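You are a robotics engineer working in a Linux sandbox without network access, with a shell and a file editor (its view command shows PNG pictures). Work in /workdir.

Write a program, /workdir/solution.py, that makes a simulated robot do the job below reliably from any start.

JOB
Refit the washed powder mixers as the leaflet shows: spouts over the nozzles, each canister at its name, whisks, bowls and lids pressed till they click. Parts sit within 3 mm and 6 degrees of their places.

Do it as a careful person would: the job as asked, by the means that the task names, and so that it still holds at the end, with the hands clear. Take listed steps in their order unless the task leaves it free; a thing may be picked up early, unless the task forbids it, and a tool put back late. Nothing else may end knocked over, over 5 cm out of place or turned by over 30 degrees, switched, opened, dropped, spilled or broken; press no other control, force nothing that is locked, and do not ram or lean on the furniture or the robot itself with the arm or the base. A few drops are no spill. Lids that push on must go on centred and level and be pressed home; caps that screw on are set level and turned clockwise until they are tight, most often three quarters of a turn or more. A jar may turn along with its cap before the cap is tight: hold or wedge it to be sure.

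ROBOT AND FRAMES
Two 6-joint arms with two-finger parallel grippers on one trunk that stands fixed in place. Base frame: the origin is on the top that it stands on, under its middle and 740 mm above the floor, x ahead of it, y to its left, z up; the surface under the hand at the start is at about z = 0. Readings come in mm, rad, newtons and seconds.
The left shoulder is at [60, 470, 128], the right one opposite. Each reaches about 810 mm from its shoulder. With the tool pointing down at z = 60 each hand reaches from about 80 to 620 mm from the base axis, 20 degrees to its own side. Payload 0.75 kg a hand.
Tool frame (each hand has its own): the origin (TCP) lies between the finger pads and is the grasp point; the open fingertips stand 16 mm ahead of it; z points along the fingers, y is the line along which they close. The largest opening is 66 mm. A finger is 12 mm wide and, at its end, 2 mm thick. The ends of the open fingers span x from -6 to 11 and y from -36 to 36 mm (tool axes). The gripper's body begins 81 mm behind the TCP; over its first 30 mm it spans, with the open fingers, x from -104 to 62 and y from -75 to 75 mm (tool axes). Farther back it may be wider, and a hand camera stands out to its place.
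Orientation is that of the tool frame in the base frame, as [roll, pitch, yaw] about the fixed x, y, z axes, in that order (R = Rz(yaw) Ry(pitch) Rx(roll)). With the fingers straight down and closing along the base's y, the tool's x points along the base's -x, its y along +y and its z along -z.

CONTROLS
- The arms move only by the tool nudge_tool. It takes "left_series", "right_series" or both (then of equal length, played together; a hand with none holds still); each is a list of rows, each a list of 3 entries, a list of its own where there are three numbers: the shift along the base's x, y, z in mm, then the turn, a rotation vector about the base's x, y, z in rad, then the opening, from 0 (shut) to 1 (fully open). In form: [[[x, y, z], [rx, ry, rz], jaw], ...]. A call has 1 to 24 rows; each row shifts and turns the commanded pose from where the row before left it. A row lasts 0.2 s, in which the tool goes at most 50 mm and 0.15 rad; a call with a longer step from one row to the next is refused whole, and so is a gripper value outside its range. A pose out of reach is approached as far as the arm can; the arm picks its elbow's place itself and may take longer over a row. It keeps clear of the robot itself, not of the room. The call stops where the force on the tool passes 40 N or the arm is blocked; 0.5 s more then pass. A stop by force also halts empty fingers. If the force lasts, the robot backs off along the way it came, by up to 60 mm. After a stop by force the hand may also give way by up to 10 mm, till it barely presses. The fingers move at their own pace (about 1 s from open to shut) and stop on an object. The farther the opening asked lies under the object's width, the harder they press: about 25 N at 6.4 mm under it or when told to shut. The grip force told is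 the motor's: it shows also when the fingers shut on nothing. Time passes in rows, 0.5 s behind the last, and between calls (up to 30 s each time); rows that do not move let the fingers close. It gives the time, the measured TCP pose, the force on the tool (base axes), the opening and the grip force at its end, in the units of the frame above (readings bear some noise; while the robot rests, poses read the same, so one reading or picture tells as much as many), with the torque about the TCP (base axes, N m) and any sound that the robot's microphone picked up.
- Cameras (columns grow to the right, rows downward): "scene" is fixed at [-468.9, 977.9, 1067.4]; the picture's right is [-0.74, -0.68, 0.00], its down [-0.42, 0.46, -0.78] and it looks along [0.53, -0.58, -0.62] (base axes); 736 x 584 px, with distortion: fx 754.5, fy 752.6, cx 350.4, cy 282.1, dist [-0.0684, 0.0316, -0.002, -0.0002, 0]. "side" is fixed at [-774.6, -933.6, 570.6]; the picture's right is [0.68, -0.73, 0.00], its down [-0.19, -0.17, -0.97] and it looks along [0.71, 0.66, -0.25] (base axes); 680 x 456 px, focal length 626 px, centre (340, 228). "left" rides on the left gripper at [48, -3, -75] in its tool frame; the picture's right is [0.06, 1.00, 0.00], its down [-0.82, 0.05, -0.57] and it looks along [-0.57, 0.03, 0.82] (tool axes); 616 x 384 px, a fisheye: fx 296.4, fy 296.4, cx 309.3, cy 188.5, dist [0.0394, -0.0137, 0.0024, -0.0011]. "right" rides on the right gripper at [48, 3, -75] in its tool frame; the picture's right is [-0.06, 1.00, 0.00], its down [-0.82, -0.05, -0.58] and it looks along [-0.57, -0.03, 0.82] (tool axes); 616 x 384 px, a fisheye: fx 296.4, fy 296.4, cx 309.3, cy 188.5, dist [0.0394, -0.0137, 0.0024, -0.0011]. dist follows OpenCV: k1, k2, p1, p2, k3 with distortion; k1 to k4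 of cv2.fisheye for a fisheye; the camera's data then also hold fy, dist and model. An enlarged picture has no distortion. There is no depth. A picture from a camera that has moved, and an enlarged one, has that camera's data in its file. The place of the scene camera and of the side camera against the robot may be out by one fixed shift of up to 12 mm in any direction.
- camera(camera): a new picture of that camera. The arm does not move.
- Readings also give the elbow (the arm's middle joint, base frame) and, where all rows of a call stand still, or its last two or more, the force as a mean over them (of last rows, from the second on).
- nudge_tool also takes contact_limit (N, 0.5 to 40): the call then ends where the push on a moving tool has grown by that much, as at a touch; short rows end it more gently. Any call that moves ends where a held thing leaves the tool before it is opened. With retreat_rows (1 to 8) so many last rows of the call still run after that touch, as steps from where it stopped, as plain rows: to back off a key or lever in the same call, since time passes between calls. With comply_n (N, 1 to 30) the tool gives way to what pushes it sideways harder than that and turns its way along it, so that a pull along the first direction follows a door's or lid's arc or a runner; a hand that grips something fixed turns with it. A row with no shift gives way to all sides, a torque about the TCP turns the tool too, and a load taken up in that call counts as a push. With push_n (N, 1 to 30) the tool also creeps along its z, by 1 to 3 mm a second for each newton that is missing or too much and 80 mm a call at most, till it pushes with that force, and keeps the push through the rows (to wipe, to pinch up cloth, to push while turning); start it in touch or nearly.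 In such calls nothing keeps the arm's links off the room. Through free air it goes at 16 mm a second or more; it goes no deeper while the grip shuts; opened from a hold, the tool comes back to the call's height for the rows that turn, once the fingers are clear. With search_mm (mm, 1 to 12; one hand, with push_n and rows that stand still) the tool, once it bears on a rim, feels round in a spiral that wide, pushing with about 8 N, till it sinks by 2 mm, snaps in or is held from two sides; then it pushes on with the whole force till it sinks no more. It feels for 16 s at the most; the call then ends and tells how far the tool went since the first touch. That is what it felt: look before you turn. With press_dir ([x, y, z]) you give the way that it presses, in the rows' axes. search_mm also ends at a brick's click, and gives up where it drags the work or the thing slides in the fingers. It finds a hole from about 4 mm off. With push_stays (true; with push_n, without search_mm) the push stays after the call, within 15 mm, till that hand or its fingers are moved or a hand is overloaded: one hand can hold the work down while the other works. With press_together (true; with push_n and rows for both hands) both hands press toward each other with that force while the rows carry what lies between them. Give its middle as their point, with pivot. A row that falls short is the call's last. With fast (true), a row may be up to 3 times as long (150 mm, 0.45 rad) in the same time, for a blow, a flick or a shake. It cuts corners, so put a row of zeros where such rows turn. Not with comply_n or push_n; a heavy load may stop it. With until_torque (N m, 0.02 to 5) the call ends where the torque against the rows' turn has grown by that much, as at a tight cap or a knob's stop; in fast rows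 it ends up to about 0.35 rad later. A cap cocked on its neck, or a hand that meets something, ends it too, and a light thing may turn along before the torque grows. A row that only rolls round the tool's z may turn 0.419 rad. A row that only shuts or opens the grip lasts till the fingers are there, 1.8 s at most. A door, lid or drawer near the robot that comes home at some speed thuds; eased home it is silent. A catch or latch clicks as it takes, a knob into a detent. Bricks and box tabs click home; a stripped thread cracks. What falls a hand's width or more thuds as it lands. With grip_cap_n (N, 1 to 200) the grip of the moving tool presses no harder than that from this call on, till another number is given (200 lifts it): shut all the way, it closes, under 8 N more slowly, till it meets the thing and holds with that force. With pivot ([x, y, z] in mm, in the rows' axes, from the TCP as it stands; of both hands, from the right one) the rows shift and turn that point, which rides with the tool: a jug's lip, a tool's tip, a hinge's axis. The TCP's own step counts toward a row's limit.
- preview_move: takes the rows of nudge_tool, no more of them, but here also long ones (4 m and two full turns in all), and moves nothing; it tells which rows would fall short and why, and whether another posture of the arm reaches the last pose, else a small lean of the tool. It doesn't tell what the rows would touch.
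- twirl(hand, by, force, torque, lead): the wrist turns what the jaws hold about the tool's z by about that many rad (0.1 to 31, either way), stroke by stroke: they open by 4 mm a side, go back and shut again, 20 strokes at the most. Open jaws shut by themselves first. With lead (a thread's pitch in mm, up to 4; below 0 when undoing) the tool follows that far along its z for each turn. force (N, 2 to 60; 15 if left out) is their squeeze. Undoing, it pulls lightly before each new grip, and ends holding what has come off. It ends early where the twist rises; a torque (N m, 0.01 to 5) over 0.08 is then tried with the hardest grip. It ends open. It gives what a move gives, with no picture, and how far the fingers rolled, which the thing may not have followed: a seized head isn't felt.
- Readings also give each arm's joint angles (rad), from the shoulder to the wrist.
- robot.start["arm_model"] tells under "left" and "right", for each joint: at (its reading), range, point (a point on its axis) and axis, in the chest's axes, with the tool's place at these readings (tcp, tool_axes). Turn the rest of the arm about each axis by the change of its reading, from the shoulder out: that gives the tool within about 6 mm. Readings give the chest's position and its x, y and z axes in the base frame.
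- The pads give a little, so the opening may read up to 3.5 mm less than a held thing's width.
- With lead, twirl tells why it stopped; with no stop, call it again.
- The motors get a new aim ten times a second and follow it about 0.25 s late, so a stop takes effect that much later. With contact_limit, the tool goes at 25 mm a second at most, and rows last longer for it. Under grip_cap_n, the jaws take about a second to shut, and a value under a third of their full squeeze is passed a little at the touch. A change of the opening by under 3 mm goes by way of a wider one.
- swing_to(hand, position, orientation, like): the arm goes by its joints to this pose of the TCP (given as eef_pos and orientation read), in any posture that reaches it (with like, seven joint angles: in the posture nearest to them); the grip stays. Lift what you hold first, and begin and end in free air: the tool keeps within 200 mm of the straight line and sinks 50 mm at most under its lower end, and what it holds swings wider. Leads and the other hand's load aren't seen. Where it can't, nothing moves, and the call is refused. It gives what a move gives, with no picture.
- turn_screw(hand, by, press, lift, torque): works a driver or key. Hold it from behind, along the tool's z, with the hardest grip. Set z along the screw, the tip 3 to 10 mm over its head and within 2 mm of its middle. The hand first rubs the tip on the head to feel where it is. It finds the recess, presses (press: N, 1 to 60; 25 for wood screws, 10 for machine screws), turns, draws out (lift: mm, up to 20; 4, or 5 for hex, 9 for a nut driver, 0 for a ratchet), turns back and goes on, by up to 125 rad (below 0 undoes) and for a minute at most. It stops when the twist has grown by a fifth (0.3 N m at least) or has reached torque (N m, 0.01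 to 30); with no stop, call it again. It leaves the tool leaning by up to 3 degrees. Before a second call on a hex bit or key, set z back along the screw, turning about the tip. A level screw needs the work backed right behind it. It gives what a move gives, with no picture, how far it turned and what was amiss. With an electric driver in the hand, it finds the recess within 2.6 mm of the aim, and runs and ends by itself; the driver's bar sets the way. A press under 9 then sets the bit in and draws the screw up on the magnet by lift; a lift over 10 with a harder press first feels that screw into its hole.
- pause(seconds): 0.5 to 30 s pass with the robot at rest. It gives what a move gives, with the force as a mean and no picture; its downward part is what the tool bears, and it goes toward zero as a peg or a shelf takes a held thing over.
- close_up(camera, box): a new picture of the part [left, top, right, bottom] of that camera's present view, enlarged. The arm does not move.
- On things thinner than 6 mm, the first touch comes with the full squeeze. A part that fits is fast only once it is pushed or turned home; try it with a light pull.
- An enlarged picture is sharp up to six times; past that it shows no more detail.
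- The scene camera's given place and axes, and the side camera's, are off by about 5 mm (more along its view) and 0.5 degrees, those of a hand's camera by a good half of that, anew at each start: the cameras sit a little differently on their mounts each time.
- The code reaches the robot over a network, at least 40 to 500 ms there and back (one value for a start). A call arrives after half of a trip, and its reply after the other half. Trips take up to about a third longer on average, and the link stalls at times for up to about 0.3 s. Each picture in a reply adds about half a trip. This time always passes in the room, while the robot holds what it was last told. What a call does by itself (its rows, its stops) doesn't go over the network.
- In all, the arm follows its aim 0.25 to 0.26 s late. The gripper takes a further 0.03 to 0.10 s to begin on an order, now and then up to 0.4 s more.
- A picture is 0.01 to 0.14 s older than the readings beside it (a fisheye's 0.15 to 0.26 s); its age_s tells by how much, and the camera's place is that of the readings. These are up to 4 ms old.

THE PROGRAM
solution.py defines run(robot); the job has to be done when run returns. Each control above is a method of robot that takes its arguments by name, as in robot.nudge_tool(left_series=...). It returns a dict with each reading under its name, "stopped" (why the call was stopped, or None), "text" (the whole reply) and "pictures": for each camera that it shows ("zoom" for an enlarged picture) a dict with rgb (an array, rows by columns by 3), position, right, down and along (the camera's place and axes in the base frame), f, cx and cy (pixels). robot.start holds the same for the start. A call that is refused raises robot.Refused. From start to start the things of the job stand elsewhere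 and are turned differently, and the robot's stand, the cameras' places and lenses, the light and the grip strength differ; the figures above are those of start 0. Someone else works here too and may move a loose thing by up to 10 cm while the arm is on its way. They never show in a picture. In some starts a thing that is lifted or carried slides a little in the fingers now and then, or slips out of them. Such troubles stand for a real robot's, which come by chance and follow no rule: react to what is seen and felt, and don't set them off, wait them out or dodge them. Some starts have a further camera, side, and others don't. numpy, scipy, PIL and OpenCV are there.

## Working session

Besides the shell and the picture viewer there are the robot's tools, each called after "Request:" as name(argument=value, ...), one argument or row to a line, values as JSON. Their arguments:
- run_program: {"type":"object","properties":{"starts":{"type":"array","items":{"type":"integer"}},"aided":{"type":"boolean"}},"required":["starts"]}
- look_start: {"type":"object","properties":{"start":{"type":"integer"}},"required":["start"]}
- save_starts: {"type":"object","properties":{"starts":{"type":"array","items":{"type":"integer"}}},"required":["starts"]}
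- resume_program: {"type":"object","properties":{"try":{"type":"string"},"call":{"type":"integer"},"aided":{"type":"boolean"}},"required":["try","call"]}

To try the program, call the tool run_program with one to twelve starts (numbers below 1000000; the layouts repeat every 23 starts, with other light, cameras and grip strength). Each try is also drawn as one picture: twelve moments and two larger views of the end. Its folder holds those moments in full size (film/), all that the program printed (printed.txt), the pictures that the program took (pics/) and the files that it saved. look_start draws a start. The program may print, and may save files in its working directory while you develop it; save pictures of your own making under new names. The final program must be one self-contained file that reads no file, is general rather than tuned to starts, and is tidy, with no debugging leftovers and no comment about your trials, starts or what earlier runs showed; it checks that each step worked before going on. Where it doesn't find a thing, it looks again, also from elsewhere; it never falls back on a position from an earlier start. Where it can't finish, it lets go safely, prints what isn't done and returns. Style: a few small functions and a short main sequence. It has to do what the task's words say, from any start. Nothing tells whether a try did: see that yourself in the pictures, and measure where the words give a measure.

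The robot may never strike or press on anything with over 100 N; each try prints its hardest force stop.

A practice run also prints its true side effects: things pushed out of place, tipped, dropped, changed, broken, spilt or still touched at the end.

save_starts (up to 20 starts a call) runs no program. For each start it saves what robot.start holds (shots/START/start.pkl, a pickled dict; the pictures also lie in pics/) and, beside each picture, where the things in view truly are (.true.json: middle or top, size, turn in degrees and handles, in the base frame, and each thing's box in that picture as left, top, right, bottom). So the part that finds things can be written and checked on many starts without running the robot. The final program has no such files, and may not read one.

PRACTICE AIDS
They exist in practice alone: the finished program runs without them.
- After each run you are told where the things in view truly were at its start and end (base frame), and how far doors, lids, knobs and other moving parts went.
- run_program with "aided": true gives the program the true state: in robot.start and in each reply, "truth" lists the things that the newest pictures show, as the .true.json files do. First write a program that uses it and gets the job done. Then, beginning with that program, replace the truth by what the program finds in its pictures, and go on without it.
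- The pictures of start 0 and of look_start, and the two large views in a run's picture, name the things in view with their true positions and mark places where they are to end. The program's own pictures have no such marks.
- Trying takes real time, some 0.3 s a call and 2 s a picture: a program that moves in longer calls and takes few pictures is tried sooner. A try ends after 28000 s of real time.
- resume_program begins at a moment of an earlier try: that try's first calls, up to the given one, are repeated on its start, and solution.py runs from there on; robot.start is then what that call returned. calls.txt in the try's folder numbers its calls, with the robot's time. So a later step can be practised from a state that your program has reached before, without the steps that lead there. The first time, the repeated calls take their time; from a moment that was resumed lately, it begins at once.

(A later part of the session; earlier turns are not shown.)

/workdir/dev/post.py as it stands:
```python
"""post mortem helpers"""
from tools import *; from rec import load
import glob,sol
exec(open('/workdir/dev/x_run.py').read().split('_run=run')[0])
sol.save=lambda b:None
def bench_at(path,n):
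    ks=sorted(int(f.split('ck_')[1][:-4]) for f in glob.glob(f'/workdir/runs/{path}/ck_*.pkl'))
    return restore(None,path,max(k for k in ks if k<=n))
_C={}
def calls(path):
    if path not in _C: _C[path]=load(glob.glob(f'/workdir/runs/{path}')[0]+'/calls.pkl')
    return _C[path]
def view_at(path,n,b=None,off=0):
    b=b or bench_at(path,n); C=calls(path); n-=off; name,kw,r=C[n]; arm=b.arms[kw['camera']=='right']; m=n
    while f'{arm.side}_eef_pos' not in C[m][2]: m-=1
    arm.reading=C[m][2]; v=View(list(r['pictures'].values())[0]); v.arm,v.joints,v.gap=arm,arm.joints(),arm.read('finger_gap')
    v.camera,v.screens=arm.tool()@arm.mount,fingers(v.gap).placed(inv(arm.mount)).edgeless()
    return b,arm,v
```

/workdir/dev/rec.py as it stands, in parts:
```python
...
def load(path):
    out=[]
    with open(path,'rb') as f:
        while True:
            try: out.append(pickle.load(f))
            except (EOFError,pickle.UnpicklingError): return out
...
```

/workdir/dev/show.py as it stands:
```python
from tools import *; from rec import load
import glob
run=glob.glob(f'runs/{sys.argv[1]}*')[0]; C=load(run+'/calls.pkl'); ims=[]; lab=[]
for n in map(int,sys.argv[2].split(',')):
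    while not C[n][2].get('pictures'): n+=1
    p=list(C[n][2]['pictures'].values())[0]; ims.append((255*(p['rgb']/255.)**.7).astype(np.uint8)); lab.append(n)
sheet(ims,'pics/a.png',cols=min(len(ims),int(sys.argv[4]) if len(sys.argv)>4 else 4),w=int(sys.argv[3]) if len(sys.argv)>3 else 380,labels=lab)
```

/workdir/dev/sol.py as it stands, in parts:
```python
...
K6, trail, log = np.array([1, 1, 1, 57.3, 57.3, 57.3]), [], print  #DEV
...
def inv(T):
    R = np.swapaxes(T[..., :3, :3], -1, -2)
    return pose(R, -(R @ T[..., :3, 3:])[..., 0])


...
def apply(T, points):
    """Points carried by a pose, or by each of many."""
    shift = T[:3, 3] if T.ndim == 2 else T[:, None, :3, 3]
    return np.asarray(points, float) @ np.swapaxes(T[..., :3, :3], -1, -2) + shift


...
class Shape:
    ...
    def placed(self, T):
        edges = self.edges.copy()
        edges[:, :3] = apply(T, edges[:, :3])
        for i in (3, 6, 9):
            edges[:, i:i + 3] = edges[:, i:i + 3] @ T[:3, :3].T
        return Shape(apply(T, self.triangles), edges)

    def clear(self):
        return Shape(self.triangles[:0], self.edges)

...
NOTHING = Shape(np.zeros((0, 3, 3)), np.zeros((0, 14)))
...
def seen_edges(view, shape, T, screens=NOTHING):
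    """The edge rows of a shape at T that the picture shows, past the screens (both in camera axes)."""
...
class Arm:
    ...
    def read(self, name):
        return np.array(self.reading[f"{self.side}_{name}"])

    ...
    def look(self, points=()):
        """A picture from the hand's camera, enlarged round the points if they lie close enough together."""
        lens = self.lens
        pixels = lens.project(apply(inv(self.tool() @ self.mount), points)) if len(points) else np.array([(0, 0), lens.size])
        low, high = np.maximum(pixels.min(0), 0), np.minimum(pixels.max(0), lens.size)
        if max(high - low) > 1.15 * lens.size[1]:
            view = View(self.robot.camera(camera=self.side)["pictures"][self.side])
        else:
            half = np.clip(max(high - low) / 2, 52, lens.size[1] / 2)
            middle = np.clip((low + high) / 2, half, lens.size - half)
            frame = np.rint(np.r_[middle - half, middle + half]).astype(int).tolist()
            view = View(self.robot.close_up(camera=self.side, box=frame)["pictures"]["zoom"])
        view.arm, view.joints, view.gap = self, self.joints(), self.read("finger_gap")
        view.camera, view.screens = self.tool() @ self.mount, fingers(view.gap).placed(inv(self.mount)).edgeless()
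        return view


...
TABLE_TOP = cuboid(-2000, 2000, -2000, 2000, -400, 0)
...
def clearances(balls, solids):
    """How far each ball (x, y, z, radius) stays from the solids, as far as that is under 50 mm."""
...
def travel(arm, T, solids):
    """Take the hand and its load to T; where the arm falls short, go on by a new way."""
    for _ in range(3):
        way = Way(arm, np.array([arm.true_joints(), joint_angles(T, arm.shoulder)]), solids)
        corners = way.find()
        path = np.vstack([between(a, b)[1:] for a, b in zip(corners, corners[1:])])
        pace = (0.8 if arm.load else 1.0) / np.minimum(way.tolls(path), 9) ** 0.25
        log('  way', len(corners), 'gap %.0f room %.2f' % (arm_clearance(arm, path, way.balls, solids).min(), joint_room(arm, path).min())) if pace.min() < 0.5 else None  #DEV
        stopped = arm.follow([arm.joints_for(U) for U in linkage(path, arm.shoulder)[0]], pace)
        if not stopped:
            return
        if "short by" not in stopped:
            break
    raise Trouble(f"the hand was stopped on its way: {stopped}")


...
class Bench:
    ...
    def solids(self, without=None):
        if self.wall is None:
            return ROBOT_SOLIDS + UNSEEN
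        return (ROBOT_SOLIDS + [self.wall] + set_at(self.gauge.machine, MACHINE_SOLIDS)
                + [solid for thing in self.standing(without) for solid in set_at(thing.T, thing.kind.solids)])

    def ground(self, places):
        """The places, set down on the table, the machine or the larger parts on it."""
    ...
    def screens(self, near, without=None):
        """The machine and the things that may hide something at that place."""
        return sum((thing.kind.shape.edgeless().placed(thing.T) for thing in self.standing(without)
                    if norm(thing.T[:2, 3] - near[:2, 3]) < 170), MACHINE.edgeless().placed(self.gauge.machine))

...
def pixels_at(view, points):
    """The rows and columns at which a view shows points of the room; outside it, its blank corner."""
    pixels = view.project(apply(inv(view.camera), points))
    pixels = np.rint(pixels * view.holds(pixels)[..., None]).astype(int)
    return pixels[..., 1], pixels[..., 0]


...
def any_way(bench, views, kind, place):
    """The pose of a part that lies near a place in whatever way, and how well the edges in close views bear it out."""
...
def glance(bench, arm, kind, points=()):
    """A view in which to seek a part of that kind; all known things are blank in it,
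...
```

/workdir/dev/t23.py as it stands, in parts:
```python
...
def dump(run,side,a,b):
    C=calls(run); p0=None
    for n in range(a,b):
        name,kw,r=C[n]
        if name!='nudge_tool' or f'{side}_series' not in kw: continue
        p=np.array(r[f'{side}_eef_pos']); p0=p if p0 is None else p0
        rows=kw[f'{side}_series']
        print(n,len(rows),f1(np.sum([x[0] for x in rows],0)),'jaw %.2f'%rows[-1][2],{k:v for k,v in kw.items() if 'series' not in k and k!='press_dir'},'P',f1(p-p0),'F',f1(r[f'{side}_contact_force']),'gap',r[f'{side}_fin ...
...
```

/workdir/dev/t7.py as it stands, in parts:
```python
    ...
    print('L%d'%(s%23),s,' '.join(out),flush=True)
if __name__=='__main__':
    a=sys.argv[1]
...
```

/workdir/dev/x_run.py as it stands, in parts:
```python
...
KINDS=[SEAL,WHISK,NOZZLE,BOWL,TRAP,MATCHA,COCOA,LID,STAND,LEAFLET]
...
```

```bash
cd /workdir; grep -B62 -A22 "does not go home" runs/029_start122/log.txt | grep -v "mach sup" | cut -c1-150
```

```text
   miss [0.3 0.2 5.4 0.1 -0.8 -0.2]
    HEARD 95 snap
   open [-1.0 2.0 0.0 0.1 -0.7 0.2] F [-0.5 1.5 -0.6] gap 31.2
  CHECK whisk 99 sup 0.80 [0.0 0.1 0.7 0.1 1.1 0.1]
TAKE whisk left call 99 cost 1.3 lean 30 width 13 direct True
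  see whisk 101 sup 0.75 139 [-0.5 0.3 1.4 -0.5 -0.3 -0.0]
  settle 17.8,-40.5/2.7 0.8,1.6/0.6
  see whisk 103 sup 0.78 141 [-0.4 -0.3 0.2 -0.2 -0.1 -0.7]
  settle 10.9,-19.1/1.4 0.2,0.4/0.2
  gap 12.0 21.7 [-0.0 0.6 0.2 0.3 0.1 0.1]
  held 107 sup 0.72 136 [-0.0 -0.3 0.1 -1.1 0.1 0.3] 2 gap 12.0
  turn cost 0.1
  way 15 gap 11 room 0.33
  held 110 sup 0.64 135 [-1.2 0.5 0.7 -1.0 -2.4 -0.4] 2 gap 12.0
  settle 9.2,-34.6/4.3 0.7,1.3/0.2
  held 112 sup 0.64 135 [0.2 -0.1 -0.1 0.1 0.5 -0.0] 2 gap 12.0
  settle 0.8,-4.0/0.4 1.3,-1.5/0.5 1.6,0.8/0.3 1.1,1.2/0.3 1.0,0.5/0.4 1.9,1.9/0.4
   over [-1.0 1.6 11.1 0.3 0.2 0.1] F [-0.1 1.7 0.5] gap 12.0
   down [-0.1 -0.3 6.2 0.2 0.0 0.1] F [-2.0 3.6 8.1] gap 12.0
   push [-0.3 -0.3 4.8 0.2 -0.0 -0.0] F [-0.4 3.8 8.2] gap 12.0
  held 120 sup 0.65 137 [-0.5 0.6 0.2 1.3 0.8 -0.5] 2 gap 12.0
   miss [-0.5 0.3 5.5 1.5 1.2 -0.6]
  held 127 sup 0.73 135 [-2.1 0.7 1.4 -5.5 -5.7 0.5] 2 gap 11.7
  settle 4.8,-4.0/8.7 2.1,-2.9/0.6 1.6,-2.7/0.7 0.8,-2.8/0.5
  held 131 sup 0.72 135 [-0.1 0.0 -0.0 -0.1 -0.0 0.1] 2 gap 11.7
  settle 0.3,-8.1/0.7 2.4,-2.1/0.9 1.2,0.3/0.3 2.1,2.5/0.3 1.7,1.5/1.0 0.2,2.2/0.6
   over [0.0 0.2 10.8 -0.2 -0.6 0.1] F [1.0 -1.4 1.0] gap 11.7
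   down [1.7 -2.6 8.8 -0.9 -1.1 -0.2] F [1.7 -0.4 6.8] gap 11.7
   push [1.7 -1.7 5.2 -0.9 -1.1 -0.2] F [0.6 -0.1 6.2] gap 11.4
  held 139 sup 0.68 140 [-2.5 2.2 0.7 6.9 6.6 -1.0] 2 gap 11.4
   miss [-0.7 0.3 6.1 5.9 5.6 -1.2]
  held 146 sup 0.56 118 [0.5 -2.2 8.1 3.8 8.7 1.4] 6 gap 6.6
  settle 15.3,-10.3/14.0 2.6,-5.6/0.6 1.9,-1.3/0.6 1.6,-0.6/0.7 0.9,-1.5/1.2
  held 151 sup 0.50 115 [-0.6 0.2 2.0 -2.8 -6.3 -0.3] 6 gap 6.6
  settle 0.4,-9.6/7.8 1.5,0.2/0.2 2.4,-1.1/0.7 1.0,0.6/0.4 0.4,0.5/0.3
   over [0.1 -0.4 12.5 -0.0 0.3 0.1] F [-1.0 3.5 -0.7] gap 6.6
   down [-0.5 -1.1 3.4 -0.4 0.3 -0.4] F [-0.2 -2.4 3.0] gap 6.6
   push [0.1 -1.7 2.4 -0.6 -0.0 -0.5] F [-0.4 -0.3 6.6] gap 6.6
  held 158 sup 0.52 116 [-0.7 0.3 0.3 0.4 0.9 0.1] 6 gap 6.6
   miss [-0.6 -1.4 2.9 -0.2 1.0 -0.3]
  held 165 sup 0.45 113 [0.7 -0.5 0.3 -1.2 0.3 0.4] 6 gap 6.3
  settle 4.7,-1.4/1.5 0.8,-1.4/0.3
  held 167 sup 0.48 123 [-2.0 0.6 1.0 3.6 10.6 0.9] 6 gap 6.3
  settle 2.6,-7.7/11.5 1.4,-3.0/0.8 0.9,-0.9/0.5 0.9,-1.3/0.4 0.3,-2.3/0.6
   over [-0.2 0.1 15.3 -0.6 -0.1 -0.1] F [1.5 -2.7 -1.5] gap 6.3
   down [-0.8 -3.2 10.2 -1.6 -0.4 -0.9] F [-2.4 1.1 7.1] gap 6.3
   push [-1.8 -3.0 1.4 -1.6 -0.4 -1.0] F [-2.4 2.5 8.3] gap 6.3
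  held 174 sup 0.45 117 [2.0 -0.9 -0.5 -3.1 -5.4 -0.1] 6 gap 6.3
   miss [0.6 -3.9 1.4 -4.6 -5.9 -1.1]
Trying again: the whisk does not go home
  stopover pitch 0 cost 4.2
  turn cost 4.1
  held 180 sup 0.49 123 [0.3 1.2 -0.4 8.5 -0.1 -0.0] 6 gap 6.3
  settle 4.1,-33.8/9.0 2.3,-4.8/0.8 1.9,-4.4/0.8 1.8,-4.1/0.8 2.1,-4.4/0.6 2.1,-4.0/0.5
   set down [-2.6 3.1 5.8 1.1 0.3 -0.4] F [-1.4 -0.4 7.0] gap 6.3
   open [0.1 -0.0 5.5 1.8 0.5 -0.1] F [-0.7 -3.9 3.9] gap 31.2
TAKE whisk right call 191 cost 0.1 lean 10 width 13 direct True
  see whisk 194 sup 0.16 139 [5.8 9.4 1.7 -0.0 0.2 0.3]
Trying again: the whisk is not where it was
  blots whisk [180.0 -156.0 0.0] 0.18
  EXAMINED whisk 208 sup 0.71 gap 2.9 height 3 [182.2 -154.7 3.0] pitch 0 [(0, 0.7), (0, 0.7), (0, 0.7), (0, 0.7), (0, 0.71), (0, 0.7)]
TAKE whisk right call 208 cost 0.2 lean 10 width 13 direct True
  see whisk 210 sup 0.90 134 [-0.4 1.0 -1.5 -0.1 -0.1 0.5]
  settle 6.6,-39.8/1.6 0.8,-0.7/0.2
  see whisk 212 sup 0.88 140 [0.1 0.3 -0.7 0.1 -0.3 0.6]
  settle 2.8,-24.7/0.8 0.9,-0.3/0.2
  gap 12.0 22.6 [-0.4 1.2 0.3 -0.1 0.0 0.2]
  held 216 sup 0.80 101 [0.2 0.7 0.1 -0.4 -0.1 -0.4] 2 gap 12.0
  turn cost 0.1
  held 219 sup 0.79 99 [0.0 -0.1 0.8 -0.6 1.3 0.5] 2 gap 12.0
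  settle 3.7,-12.9/4.3 1.1,2.4/0.6
```

```bash
cd /workdir; grep -n -A32 "see steam trap 340" runs/029_start117/log.txt | grep -E "blots|EXAM|TAKE|see" | cut -c1-150;  grep -B2 "see steam trap 253" runs/029_start117/log.txt; rm -f pics/a.png; python3 dev/show.py 029_start117 253,255,258,261,263,273,276,278 400 4
```

```text
281:  see steam trap 340 sup 0.13 278 [-3.9 -3.0 -6.9 -1.6 0.1 1.7]
283-  blots steam trap [320.0 -24.0 140.0] 0.07
284-  EXAMINED steam trap 357 sup 0.00 gap -7.7 height 83 [295.8 -11.5 167.0] pitch 91 [(96, 0.0), (86, 0.0), (117, 0.0), (73, 0.0), (58, 0.0), (91, 0
285-  blots steam trap
286-  blots steam trap [24.0 76.0 0.0] 0.02 [224.0 512.0 0.0] 0.01
287-  EXAMINED steam trap 380 sup 0.17 gap -8.3 height -3 [5.9 41.9 26.8] pitch 93 [(101, 0.13), (95, 0.15), (87, 0.14), (93, 0.17), (93, 0.1), (72, 0
288-  EXAMINED steam trap 386 sup 0.83 gap -7.6 height 0 [209.8 502.9 0.3] pitch 0 [(0, 0.83), (0, 0.83), (0, 0.83), (0, 0.83), (0, 0.83), (0, 0.83)]
289-TAKE steam trap left call 386 cost 0.1 lean 10 width 58.0 direct True
290-  see steam trap 388 sup 0.91 300 [0.1 -0.2 0.6 -0.1 0.1 0.0]
292-  see steam trap 391 sup 0.85 300 [-0.1 -0.2 -0.8 0.0 0.4 -0.3]
313-TAKE matcha canister right call 414 cost 0.0 lean 0 width 55.8 direct False
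  spout own 38 sup 0.91 38 turn 0.0
TAKE steam trap left call 249 cost 0.2 lean 0 width 58.0 direct True
  see steam trap 253 sup 0.80 310 [0.3 0.3 0.1 0.1 0.3 0.0]
```

View /workdir/pics/a.png

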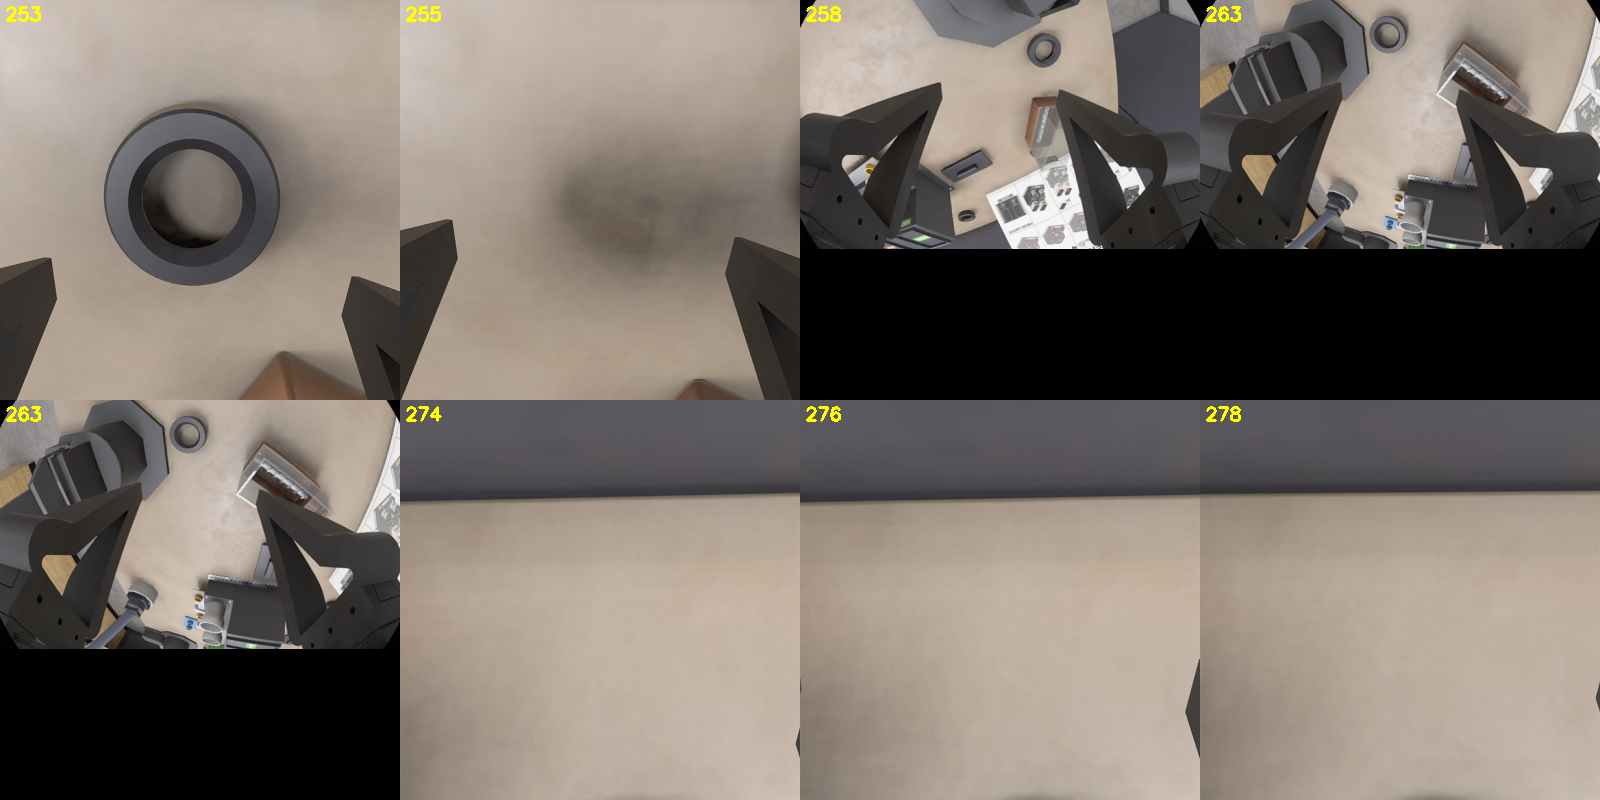

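```bash
cd /workdir; cat dev/t37.py dev/rec.py; sed -n 1,75p dev/src/b_shape.py | grep -n "^def \|^class \|    def " ; grep -n "^def \|^class " dev/src/b_shape.py; grep -c "blots" runs/02[5-9]*/log.txt | grep -v ":0" | tr '\n' ' '
```

```text
"""replay an examine offline: RUN:lastcall:kind"""
from post import *; import sol,time
from rec import Replay,End
for a in sys.argv[1:]:
    run,ck,k=a.split(':'); r=Replay('runs/'+run); b=restore(r,run,int(ck)); t=time.time()
    try: sol.look_for(b,KINDS[int(k)]); T=b.things[-1].T; print(run,'FOUND',T[:3,3],'yaw %.0f'%(yaw_of(T)/DEG),'%.0fs'%(time.time()-t))
    except (End,Trouble) as e: print(run,e)
import pickle,time,copy,zlib
class Recorder:
    """dev only: logs every call"""
    def __init__(s,robot):
        s._r=robot; s.start=robot.start; s.Refused=robot.Refused; s.f=open('calls.pkl','wb'); s.n=0; pickle.dump(('start',{},robot.start),s.f); s.t0=time.time()
    def __getattr__(s,name):
        def call(**kw):
            r=getattr(s._r,name)(**kw); s.n+=1; s.last=r
            pickle.dump((name,kw,r),s.f); s.f.flush(); return r
        return call
def load(path):
    out=[]
    with open(path,'rb') as f:
        while True:
            try: out.append(pickle.load(f))
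            except (EOFError,pickle.UnpicklingError): return out
class End(BaseException): pass
class Replay:
    Refused=ValueError
    def __init__(s,path,strict=True):
        s.calls=load(path if path.endswith('.pkl') else path+'/calls.pkl'); s.start=s.calls[0][2]; s.n=0; s.strict=strict
    def __getattr__(s,name):
        def call(**kw):
            s.n+=1
            while s.n<len(s.calls) and s.calls[s.n][0]!=name:
                if s.strict: raise End(f'diverged at {s.n}: {name} vs {s.calls[s.n][0]}')
                s.n+=1
            if s.n>=len(s.calls): raise End('end of log')
            s.last=s.calls[s.n][2]; return s.last
        return call
3:class Shape:
10:    def __init__(self, triangles, edges):
13:    def __add__(self, other):
16:    def placed(self, T):
23:    def clear(self):
26:    def edgeless(self):
29:    def specks(self, count):
36:    def outline(self, eye):
46:def solid(corners, quads, slack, spacing=2.37):
69:def loft(rings, slack, **more):
3:class Shape:
46:def solid(corners, quads, slack, spacing=2.37):
69:def loft(rings, slack, **more):
79:def lathe(profile, slack=0.15, sides=40):
85:def rectangle(x0, x1, y0, y1, z):
89:def block(corners, slack):
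93:def box(x0, x1, y0, y1, z0, z1, slack=0.15):
97:def walls(x0, x1, y0, y1, z0, z1, thick, slack=0.15):
102:def label(corners):
106:def pipe(path, radius, slack=0.3):
115:def hidden(points, triangles, margin=0.6, batch=100):
runs/026_start100/log.txt:1 runs/026_start101/log.txt:9 runs/026_start102/log.txt:1 runs/026_start92/log.txt:1 runs/026_start93/log.txt:3 runs/026_start94/log.txt:1 runs/026_start95/log.txt:1 runs/026_start96/log.txt:9 runs/026_start98/log.txt:3 runs/026_start99/log.txt:1 runs/027_start101/log.txt:3 runs/027_start103/log.txt:1 runs/027_start95/log.txt:2 runs/027_start97/log.txt:1 runs/028_start104/log.txt:1 runs/028_start105/log.txt:1 runs/028_start108/log.txt:2 runs/028_start110/log.txt:1 runs/028_start111/log.txt:21 runs/028_start112/log.txt:1 runs/028_start114/log.txt:1 runs/028_start115/log.txt:1 runs/029_start116/log.txt:5 runs/029_start117/log.txt:6 runs/029_start119/log.txt:1 runs/029_start120/log.txt:1 runs/029_start122/log.txt:1 runs/029_start127/log.txt:1 
```

```bash
cd /workdir; sed -n 40,100p dev/src/b_shape.py; sed -n 60,128p dev/src/d_view.py
```

```text
        return e[(a != b) | ((e[:, 12] > 0) & a)]


NOTHING = Shape(np.zeros((0, 3, 3)), np.zeros((0, 14)))


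def solid(corners, quads, slack, spacing=2.37):
    """A shape from four-sided faces whose corners run counter-clockwise seen from outside."""
    corners, quads = np.array(corners, float), np.array(quads)
    c = corners[quads]
    normals = unit(np.cross(c[:, 2] - c[:, 0], c[:, 3] - c[:, 1]))
    sides = {}
    for normal, quad in zip(normals, quads):
        for i, j in zip(quad, np.roll(quad, -1)):
            sides.setdefault((min(i, j), max(i, j)), []).append(normal)
    edges = []
    for (i, j), faces in sides.items():
        a, b = corners[i], corners[j]
        crease = len(faces) == 1 or faces[0] @ faces[1] < 0.85
        length = norm(b - a)
        if length > 0.1 and (crease or faces[0] @ faces[1] < 0.99999):
            count = int(length / spacing) + 1
            tail = np.r_[(b - a) / length, faces[0], faces[-1], crease, slack]
            edges += [np.r_[a + (b - a) * (k + 0.5) / count, tail] for k in range(count)]
    triangles = np.vstack([c[:, [0, 1, 2]], c[:, [0, 2, 3]]])
    area = norm(np.cross(triangles[:, 1] - triangles[:, 0], triangles[:, 2] - triangles[:, 0]), axis=1)
    return Shape(triangles[area > 1e-6], np.array(edges).reshape(-1, 14))


def loft(rings, slack, **more):
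    """The skin over rings of equally many corners; a last ring like the first closes it."""
    rings = np.array(rings, float)
    closed = np.allclose(rings[0], rings[-1])
    m, n = len(rings) - closed, rings.shape[1]
    quads = [[i * n + k, i * n + (k + 1) % n, (i + 1) % m * n + (k + 1) % n, (i + 1) % m * n + k]
             for i in range(len(rings) - 1) for k in range(n)]
    return solid(rings[:m].reshape(-1, 3), quads, slack, **more)


def lathe(profile, slack=0.15, sides=40):
    """A round shape from (radius, height) pairs that run up its outside."""
    a = np.arange(sides) * 2 * np.pi / sides
    return loft([np.c_[r * np.cos(a), r * np.sin(a), 0 * a + z] for r, z in profile], slack)


def rectangle(x0, x1, y0, y1, z):
    return [(x0, y0, z), (x1, y0, z), (x1, y1, z), (x0, y1, z)]


def block(corners, slack):
    return solid(corners, [[3, 2, 1, 0], [4, 5, 6, 7], [0, 1, 5, 4], [1, 2, 6, 5], [2, 3, 7, 6], [3, 0, 4, 7]], slack)


def box(x0, x1, y0, y1, z0, z1, slack=0.15):
    return block(rectangle(x0, x1, y0, y1, z0) + rectangle(x0, x1, y0, y1, z1), slack)


def walls(x0, x1, y0, y1, z0, z1, thick, slack=0.15):
    outer, inner = (x0, x1, y0, y1), (x0 + thick, x1 - thick, y0 + thick, y1 - thick)
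    return loft([rectangle(*outer, z0), rectangle(*outer, z1), rectangle(*inner, z1), rectangle(*inner, z0)], slack)

    profile = sum(sample(view.tones, line + k * side) for k in (-1.5, 0, 1.5)) / 3
    slope = norm(profile[:, 2:] - profile[:, :-2], axis=2)
    before, here, after = slope[:, :-2], slope[:, 1:-1], slope[:, 2:]
    peaks = np.where((here >= before) & (here > after), here / profile[:, 2:-2].mean(2), 0)
    places = across[2:-2] + 0.5 * (after - before) / np.maximum(2 * here - before - after, 1e-6)
    best = np.argsort(-peaks, axis=1)[:, :keep]
    return np.take_along_axis(places, best, 1), np.take_along_axis(peaks, best, 1)


def pixel_jacobian(view, rows, T, normals):
    """How a step of the pose (as for moved) carries each edge along its normal."""
    points = apply(T, rows[:, :3])
    pixels = view.project(points)
    slope = np.stack([np.sum((view.project(points + 0.01 * e) - pixels) * normals, 1) / 0.01 for e in (X, Y, Z)], 1)
    return np.hstack([slope, np.cross(points - T[:3, 3], slope)])


def best_shift(view, pixels, normals, weights, reach):
    """The shift of the whole outline in the picture that lays it best on edges of the same direction."""
    gx, gy = (cv2.Sobel(np.log(cv2.GaussianBlur(view.tones, (0, 0), 1.0)), cv2.CV_32F, i, 1 - i, scale=0.25) for i in (1, 0))
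    field = np.dstack([np.sum(gx * gx - gy * gy, 2), np.sum(2 * gx * gy, 2)])
    field /= norm(field, axis=2, keepdims=True) + 0.01
    field = np.pad(cv2.GaussianBlur(field, (0, 0), 1.0), ((reach, reach), (reach, reach), (0, 0)))
    doubled = np.c_[normals[:, 0] ** 2 - normals[:, 1] ** 2, 2 * normals[:, 0] * normals[:, 1]] * weights[:, None]
    score = np.zeros((2 * reach + 1,) * 2, np.float32)
    for (u, v), d in list(zip(np.rint(pixels).astype(int), doubled.astype(np.float32)))[::1 + len(pixels) // 700]:
        score += field[v:v + 2 * reach + 1, u:u + 2 * reach + 1] @ d
    return np.array(np.unravel_index(score.argmax(), score.shape))[::-1] - reach


class Fit:
    """A shape's pose in a camera's axes, the weight of that finding, and how well the edges bore it out."""

    def __init__(self, T, weight=np.zeros((6, 6)), support=0.0, count=0):
        self.T, self.weight, self.support, self.count = T, weight, support, count


def fit_shape(view, shape, start, spread, screens=NOTHING, reach=0, stages=(10, 5, 3)):
    """Lay a shape on the picture's edges.  spread is the covariance of the start pose;
    with reach the outline is first sought that many pixels around."""
    prior, T = np.linalg.inv(spread), start
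    for stage, span in enumerate(stages):
        rows = seen_edges(view, shape, T, screens)
        if len(rows) < 12:
            return Fit(start)
        pixels, normals = traced(view, rows, T)
        if reach and stage == 0:
            shift = best_shift(view, pixels, normals, 1 / (0.3 + rows[:, 13]), reach)
            J = pixel_jacobian(view, rows, T, normals) / np.sqrt(len(rows) / 10)
            T = moved(T, np.linalg.solve(J.T @ J + prior, J.T @ (normals @ shift) / np.sqrt(len(rows) / 10)))
            pixels, normals = traced(view, rows, T)
        places, strength = steps_across(view, pixels, normals, span)
        trust = np.clip((strength - 0.03) / 0.12, 0, 1) * np.sqrt(strength / (strength[:, :1] + 1e-6))
        noise = np.hypot(0.45, rows[:, 13] * view.focal[0] / norm(apply(T, rows[:, :3]), axis=1))
        J = pixel_jacobian(view, rows, T, normals)
        for width in span * np.array([0.6, 0.45, 0.3, 0.2, 0.15]):
            miss = places - np.sum((view.project(apply(T, rows[:, :3])) - pixels) * normals, 1)[:, None]
            scale = np.hypot(width, 1.5 * noise)[:, None]
            votes = trust * np.exp(-0.5 * (miss / scale) ** 2)
            pick = votes.argmax(1)[:, None]
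            vote, miss = (np.take_along_axis(a, pick, 1)[:, 0] for a in (votes, miss))
            w = vote / (6 * (noise ** 2 + 0.3 * width ** 2))
            weight = J.T @ (J * w[:, None])
            T = moved(T, np.linalg.solve(weight + prior, J.T @ (w * miss) - prior @ offset(T, start)))
    fit = Fit(T, weight, np.average(vote, weights=1 / (0.3 + rows[:, 13])), len(rows))
    fit.rows, fit.vote, fit.miss, fit.normals, fit.w = rows, vote, miss, normals, w  #DEV
    return fit
```

```bash
cd /workdir; cat > dev/t49.py <<'E'
"""collect recorded searches: local blot views and examine views"""
from post import *; import post,re,gc
out=[]
for d in sorted(glob.glob('/workdir/runs/02[6-9]_start*')):
    L=open(d+'/log.txt').read().split('\n'); run=os.path.basename(d)
    if not any('EXAMINED' in l for l in L): continue
    C=calls(run); P=[n for n,c in enumerate(C) if c[0] in('camera','close_up')]
    for i,l in enumerate(L):
        m=re.match(r'  EXAMINED (.*) (\d+) sup (\S+) gap (\S+) height (\S+) \[(.*?)\] pitch (\d+)',l)
        if not m: continue
        n=int(m[2]); k=[k.name for k in KINDS].index(m[1]); j=P.index(n)
        nxt=next((x for x in L[i+1:] if x.startswith('  see '+m[1]) or 'EXAMINED' in x),'')
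        good=bool(re.search(r'see .* sup 0.[5-9]',nxt))
        first=[x for x in L[:i] if x.startswith(('  blots','  EXAM','TAKE','Trying','  CHECK','   open'))][-2:]
        local=first[1].startswith('  blots') and not first[0].startswith(('  blots','  EXAM'))
        def pack(ns):
            b=bench_at(run,ns[0]); V=[]
            for a in b.arms: a.fix=np.eye(4)
            for q in ns:
                v=view_at(run,q,b)[2]; v.arm=None; V.append(v)
            for t in b.things: t.kind=KINDS.index(t.kind)
            b.lost={KINDS.index(k):v for k,v in b.lost.items()}
            for a in b.arms: a.load=None
            return b,V
        rec=dict(run=run,n=n,k=k,sup=float(m[3]),pos=np.array(m[6].split(),float),pitch=int(m[7]),good=good,ex=pack(P[j-2:j+1]),bl=pack(P[j-5:j-2]) if local else None,line=first[1])
        pickle.dump(rec,open(f'/workdir/dev/cache/look_{run}_{n}.pk','wb')); print(run,n,m[1],m[3],rec['pos'].round(),m[7],good,local)
    post._C.clear(); gc.collect()
E
python3 dev/t49.py 2>&1 | cut -c1-120
```

```text
Traceback (most recent call last):
  File "/workdir/dev/t49.py", line 5, in <module>
    L=open(d+'/log.txt').read().split('\n'); run=os.path.basename(d)
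                                                 ^^
NameError: name 'os' is not defined. Did you forget to import 'os'?
```

```bash
cd /workdir; sed -i 's/import post,re,gc/import post,re,gc,os/' dev/t49.py; python3 dev/t49.py 2>&1 | cut -c1-120; du -sh dev/cache
```

```text
028_start104 172 nozzle 0.71 [139. -25.   0.] 0 True True
028_start105 348 matcha canister 0.69 [148.  53.  -0.] 0 True True
028_start108 189 nozzle 0.76 [ 137. -212.    7.] 78 True True
028_start108 261 bowl 0.71 [ 304. -158.   -1.] 0 True True
028_start110 86 seal 0.90 [253. 171.   1.] 0 True True
028_start111 56 seal 0.43 [269. 457.  16.] 72 False True
028_start111 63 seal 0.90 [171. 156.   2.] 0 True False
028_start111 418 cocoa canister 0.59 [372.  -6. 156.] 152 False True
028_start111 467 cocoa canister 0.49 [371.  -6. 155.] 152 False True
028_start111 514 cocoa canister 0.48 [372.  -2. 156.] 153 False True
028_start111 564 cocoa canister 0.51 [323. -30. 124.] 100 False True
028_start111 612 cocoa canister 0.58 [374.  -3. 158.] 152 False True
028_start111 662 cocoa canister 0.48 [372.  -2. 155.] 153 False True
028_start111 712 cocoa canister 0.59 [374.  -2. 157.] 152 False True
028_start111 763 cocoa canister 0.45 [337. -26. 159.] 176 False True
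028_start111 814 cocoa canister 0.44 [335. -30. 147.] 177 False True
028_start111 865 cocoa canister 0.43 [339. -65. 102.] 88 False True
028_start112 398 lid 0.85 [ 527. -139.   -0.] 1 True True
028_start114 268 steam trap 0.80 [573. 166.   2.] 0 True True
028_start115 190 nozzle 0.72 [  39. -111.   -0.] 0 True True
029_start116 76 seal 0.92 [317.   5.  56.] 0 True True
029_start116 105 seal 0.92 [317.   5.  56.] 0 True True
029_start116 137 seal 0.93 [317.   6.  56.] 0 True True
029_start116 169 seal 0.93 [316.   6.  56.] 0 True True
029_start116 242 seal 0.94 [317.   2.  66.] 2 True True
029_start117 271 steam trap 0.19 [21. 56. 27.] 71 False True
029_start117 278 steam trap 0.45 [718. 137.  39.] 116 True False
029_start117 336 steam trap 0.56 [382. 151. 171.] 105 False False
029_start117 357 steam trap 0.00 [296. -12. 167.] 91 False True
029_start117 380 steam trap 0.17 [ 6. 42. 27.] 93 False False
029_start117 386 steam trap 0.83 [210. 503.   0.] 0 True False
029_start119 374 cocoa canister 0.66 [230. 353.  -3.] 0 True True
029_start120 96 seal 0.89 [313. -52.  56.] 0 True True
029_start122 208 whisk 0.71 [ 182. -155.    3.] 0 True True
029_start127 50 seal 0.97 [196. 191.   0.] 0 True True
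2.0G	dev/cache
```

```bash
cd /workdir; grep -h -A3 "EXAMINED" runs/02[67]*/log.txt | grep -E "EXAMINED|^  see" | cut -c1-100 | awk '/EXAM/{printf "\n%s", $0} /see/{printf " ->%s", $(NF-7)}' | cut -c11-120
```

```text
 whisk 67 sup 0.75 gap -1.0 [326.3 -1.9 67.5] pitch 110 [(110, 0.75), (142, 0.33), (143, 0 ->0.77
 bowl 66 sup 0.22 gap 17.0 [517.1 517.7 79.1] pitch 130 [(105, 0.11), (172, 0.04), (86, 0.
 bowl 73 sup 0.53 gap -27.2 [444.8 -27.2 171.6] pitch 103 [(86, 0.0), (100, 0.0), (98, 0.4
 bowl 80 sup 0.71 gap -1.7 [295.6 -9.0 53.1] pitch 0 [(1, 0.71), (0, 0.65), (0, 0.65), (1, ->0.76
 bowl 96 sup 0.61 gap -34.7 [446.8 -31.4 161.6] pitch 85 [(86, 0.61), (81, 0.36), (85, 0.0
 bowl 103 sup 0.71 gap -1.6 [295.5 -9.0 53.2] pitch 1 [(0, 0.71), (1, 0.65), (1, 0.65), (1 ->0.80
 bowl 119 sup 0.59 gap -23.9 [427.5 -54.3 173.5] pitch 85 [(87, 0.0), (88, 0.0), (101, 0.4
 bowl 126 sup 0.71 gap -1.6 [295.7 -8.9 53.2] pitch 0 [(0, 0.71), (0, 0.64), (0, 0.64), (0 ->0.80
 bowl 142 sup 0.52 gap -23.9 [428.3 -53.7 172.5] pitch 82 [(87, 0.0), (100, 0.0), (100, 0.
 bowl 149 sup 0.71 gap -1.6 [295.6 -9.1 53.2] pitch 0 [(0, 0.71), (0, 0.65), (0, 0.65), (0 ->0.79
 bowl 165 sup 0.65 gap -32.9 [445.3 -31.0 163.6] pitch 87 [(87, 0.65), (101, 0.47), (84, 0
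 bowl 172 sup 0.71 gap -1.7 [295.5 -9.0 53.2] pitch 1 [(1, 0.71), (1, 0.64), (0, 0.66), (0 ->0.80
 bowl 188 sup 0.50 gap -33.2 [445.7 -87.9 160.2] pitch 78 [(86, 0.0), (96, 0.0), (84, 0.0)
 bowl 196 sup 0.17 gap 14.0 [510.8 524.3 78.6] pitch 136 [(141, 0.14), (104, 0.09), (89, 0
 bowl 204 sup 0.71 gap -1.5 [295.5 -9.1 53.3] pitch 1 [(0, 0.71), (0, 0.66), (0, 0.65), (0 ->0.80
 bowl 220 sup 0.60 gap -34.2 [445.9 -29.7 162.3] pitch 87 [(87, 0.6), (90, 0.0), (99, 0.45
 bowl 227 sup 0.71 gap -1.7 [295.5 -8.9 53.2] pitch 1 [(0, 0.71), (1, 0.66), (1, 0.66), (1 ->0.77
 bowl 243 sup 0.61 gap -34.8 [446.4 -29.7 161.6] pitch 87 [(87, 0.61), (102, 0.0), (91, 0.
 bowl 250 sup 0.71 gap -1.6 [295.6 -8.9 53.3] pitch 0 [(0, 0.71), (0, 0.65), (0, 0.66), (1 ->0.80
 bowl 266 sup 0.62 gap -33.9 [445.9 -31.8 162.2] pitch 85 [(86, 0.62), (100, 0.0), (88, 0.
 bowl 273 sup 0.71 gap -1.7 [295.5 -9.2 53.2] pitch 0 [(0, 0.71), (0, 0.65), (0, 0.65), (0 ->0.77
 nozzle 64 sup 0.76 gap -1.7 [278.0 -40.8 60.2] pitch 79 [(79, 0.76), (75, 0.32), (103, 0. ->0.75
 bowl 62 sup 0.75 gap -1.7 [154.5 -219.2 24.0] pitch 83 [(111, 0.28), (83, 0.75), (106, 0. ->0.69
 bowl 64 sup 0.75 gap -2.3 [225.5 185.6 23.8] pitch 83 [(83, 0.75), (99, 0.46), (80, 0.47) ->0.72
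 bowl 91 sup 0.74 gap -0.6 [151.8 260.4 61.5] pitch 180 [(180, 0.74), (180, 0.65), (180, 0 ->0.69
 bowl 123 sup 0.69 gap 0.1 [224.3 210.4 23.9] pitch 83 [(83, 0.69), (83, 0.69), (109, 0.17 ->0.76
 whisk 64 sup 0.78 gap 1.6 [206.3 -290.7 1.7] pitch 0 [(0, 0.78), (0, 0.78), (0, 0.77), (0
 steam trap 69 sup 0.29 gap -3.6 [474.7 -59.4 178.1] pitch 111 [(87, 0.0), (69, 0.0), (95,
 steam trap 75 sup 0.63 gap -6.4 [130.2 -170.4 -5.2] pitch 3 [(3, 0.63), (3, 0.63), (3, 0.
 lid 61 sup 0.82 gap -2.7 [145.3 274.6 25.7] pitch 176 [(178, 0.81), (176, 0.79), (176, 0. ->0.94
 lid 89 sup 0.82 gap -1.5 [94.9 244.3 27.0] pitch 178 [(178, 0.8), (178, 0.8), (178, 0.78) ->0.77
 lid 116 sup 0.80 gap -2.3 [95.9 243.9 25.8] pitch 176 [(178, 0.78), (178, 0.78), (178, 0. ->0.10
 lid 131 sup 0.78 gap -2.5 [43.7 284.6 25.5] pitch 177 [(178, 0.76), (178, 0.76), (177, 0. ->0.92
 lid 159 sup 0.81 gap -2.4 [90.1 241.3 25.7] pitch 178 [(179, 0.81), (179, 0.79), (179, 0. ->0.73
 lid 186 sup 0.78 gap -1.2 [96.6 243.4 26.6] pitch 179 [(179, 0.78), (179, 0.77), (179, 0. ->0.85
 lid 213 sup 0.81 gap -2.0 [95.8 242.7 26.4] pitch 177 [(179, 0.77), (179, 0.77), (179, 0. ->0.83
 lid 240 sup 0.81 gap -1.2 [95.5 244.5 26.8] pitch 178 [(179, 0.77), (179, 0.77), (179, 0. ->0.84
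 lid 267 sup 0.81 gap -2.6 [96.0 245.9 25.5] pitch 175 [(178, 0.77), (178, 0.77), (178, 0. ->0.89
 nozzle 66 sup 0.71 gap -2.3 [134.7 160.1 5.0] pitch 79 [(79, 0.71), (76, 0.41), (73, 0.24 ->0.59
 nozzle 91 sup 0.70 gap -2.4 [159.7 269.4 31.6] pitch 180 [(180, 0.7), (180, 0.7), (180, 0 ->0.63
 nozzle 121 sup 0.74 gap -1.7 [203.8 239.0 5.6] pitch 79 [(79, 0.74), (89, 0.2), (21, 0.22 ->0.67
 seal 69 sup 0.91 gap 0.3 [268.7 77.8 60.6] pitch 17 [(17, 0.9), (17, 0.9), (17, 0.9), (17 ->0.94
 bowl 65 sup 0.72 gap 1.3 [535.1 -51.3 186.5] pitch 107 [(73, 0.61), (87, 0.0), (85, 0.24) ->0.08
 bowl 85 sup 0.29 gap -15.1 [177.9 92.7 12.9] pitch 41 [(144, 0.22), (28, 0.17), (49, 0.1)
 bowl 92 sup 0.29 gap 2.5 [229.0 30.4 64.8] pitch 131 [(128, 0.09), (139, 0.23), (122, 0.2
 bowl 132 sup 0.58 gap -19.7 [347.5 -217.1 8.3] pitch 36 [(1, 0.0), (1, 0.0), (1, 0.0), (3
 bowl 139 sup 0.60 gap -32.0 [444.5 28.5 166.0] pitch 96 [(87, 0.0), (92, 0.41), (89, 0.41
 bowl 146 sup 0.76 gap -31.7 [316.3 48.4 20.9] pitch 74 [(84, 0.68), (102, 0.4), (86, 0.38
 cocoa canister 62 sup 0.56 gap -5.6 [86.7 182.2 23.2] pitch 90 [(131, 0.49), (80, 0.12),  ->0.53
 steam trap 68 sup 0.27 gap 7.2 [464.9 44.8 181.6] pitch 78 [(70, 0.0), (90, 0.0), (69, 0.
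 steam trap 75 sup 0.86 gap 0.8 [262.1 200.8 20.8] pitch 180 [(180, 0.86), (180, 0.86), (1 ->0.78
 steam trap 104 sup 0.43 gap -8.8 [478.1 26.9 170.7] pitch 110 [(71, 0.35), (110, 0.43), (
 steam trap 111 sup 0.78 gap 0.6 [294.3 199.6 0.6] pitch 0 [(0, 0.78), (0, 0.78), (0, 0.78
 matcha canister 64 sup 0.48 gap -3.8 [165.0 309.6 25.4] pitch 90 [(90, 0.41), (114, 0.15) ->0.64
```

```bash
cd /workdir; python3 - <<'E'
s=open('dev/t49.py').read()
s=s.replace("02[6-9]_start*","02[67]_start*").replace(r"gap (\S+) height (\S+) \[",r"gap (\S+)( height \S+)? \[")
s=s.replace("        def pack(ns):","        if run=='026_start101' and n>110 or run=='026_start96' and n>120: continue\n        def pack(ns):")
open('dev/t49b.py','w').write(s)
E
python3 dev/t49b.py 2>&1 | wc -l
cat > dev/t50.py <<'E'
"""examine on recorded views: metrics of true and false finds"""
from post import *; import sol,os
def unpack(p):
    b,V=p
    for t in b.things: t.kind=KINDS[t.kind]
    b.lost={KINDS[k]:v for k,v in b.lost.items()}
    return b,V
class FakeArm:
    def __init__(s,v): s.v=v
    def look(s,p): return s.v
def prep(b,V,k): return [sol.glance(b,FakeArm(v),k) for v in V]
if __name__=='__main__':
  for f in sorted(glob.glob('/workdir/dev/cache/look_*.pk'))[int(sys.argv[1])::2]:
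    r=pickle.load(open(f,'rb')); k=KINDS[r['k']]
    if r['sup']<0.42 or r['n']>620: continue
    b,V=unpack(r['ex']); V=prep(b,V,k)
    g=f.replace('look_','pose_')
    if not os.path.exists(g):
        place=b.ground(r['pos'][None])[0]
        pickle.dump(any_way(b,V,k,place),open(g,'wb'))
    T,s=pickle.load(open(g,'rb')); P=apply(T,k.specks)
    hits=sum((v.colours[k.colour]&~v.blank)[pixels_at(v,P)].sum() for v in V); seen=sum((~v.blank)[pixels_at(v,P)].sum() for v in V)
    sc=b.screens(T); cnt=[(len(seen_edges(v,k.shape,inv(v.camera)@T,v.screens+sc.placed(inv(v.camera)))),len(seen_edges(v,k.shape,inv(v.camera)@T,NOTHING))) for v in V]
    pts=apply(T,k.shape.edges[:,:3]); gap=clearances(np.insert(pts,3,0,axis=1),b.solids()+[TABLE_TOP]).min()
    print(r['run'][:3],r['run'][9:],r['n'],k.name[:5],'T' if r['good'] else 'F','sup %.2f/%.2f'%(r['sup'],s),T[:3,3].round(),'gap %.0f'%gap,'seen %.2f colour %.2f'%(seen/3/len(P),hits/max(seen,1)),'vis',*['%.2f'%(a/max(c,1)) for a,c in cnt],flush=True)
E
export OMP_NUM_THREADS=1 OPENBLAS_NUM_THREADS=1; (python3 dev/t50.py 0 > /tmp/o0 2>&1) & python3 dev/t50.py 1 > /tmp/o1 2>&1; wait; cat /tmp/o0 /tmp/o1 | sort -k5,5 -k1,3 | sed 's/  */ /g'
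```

```text
33
Still running in the background as job /tmp/bash_jobs.1000/a934f0afe571 (pid 12326).
```

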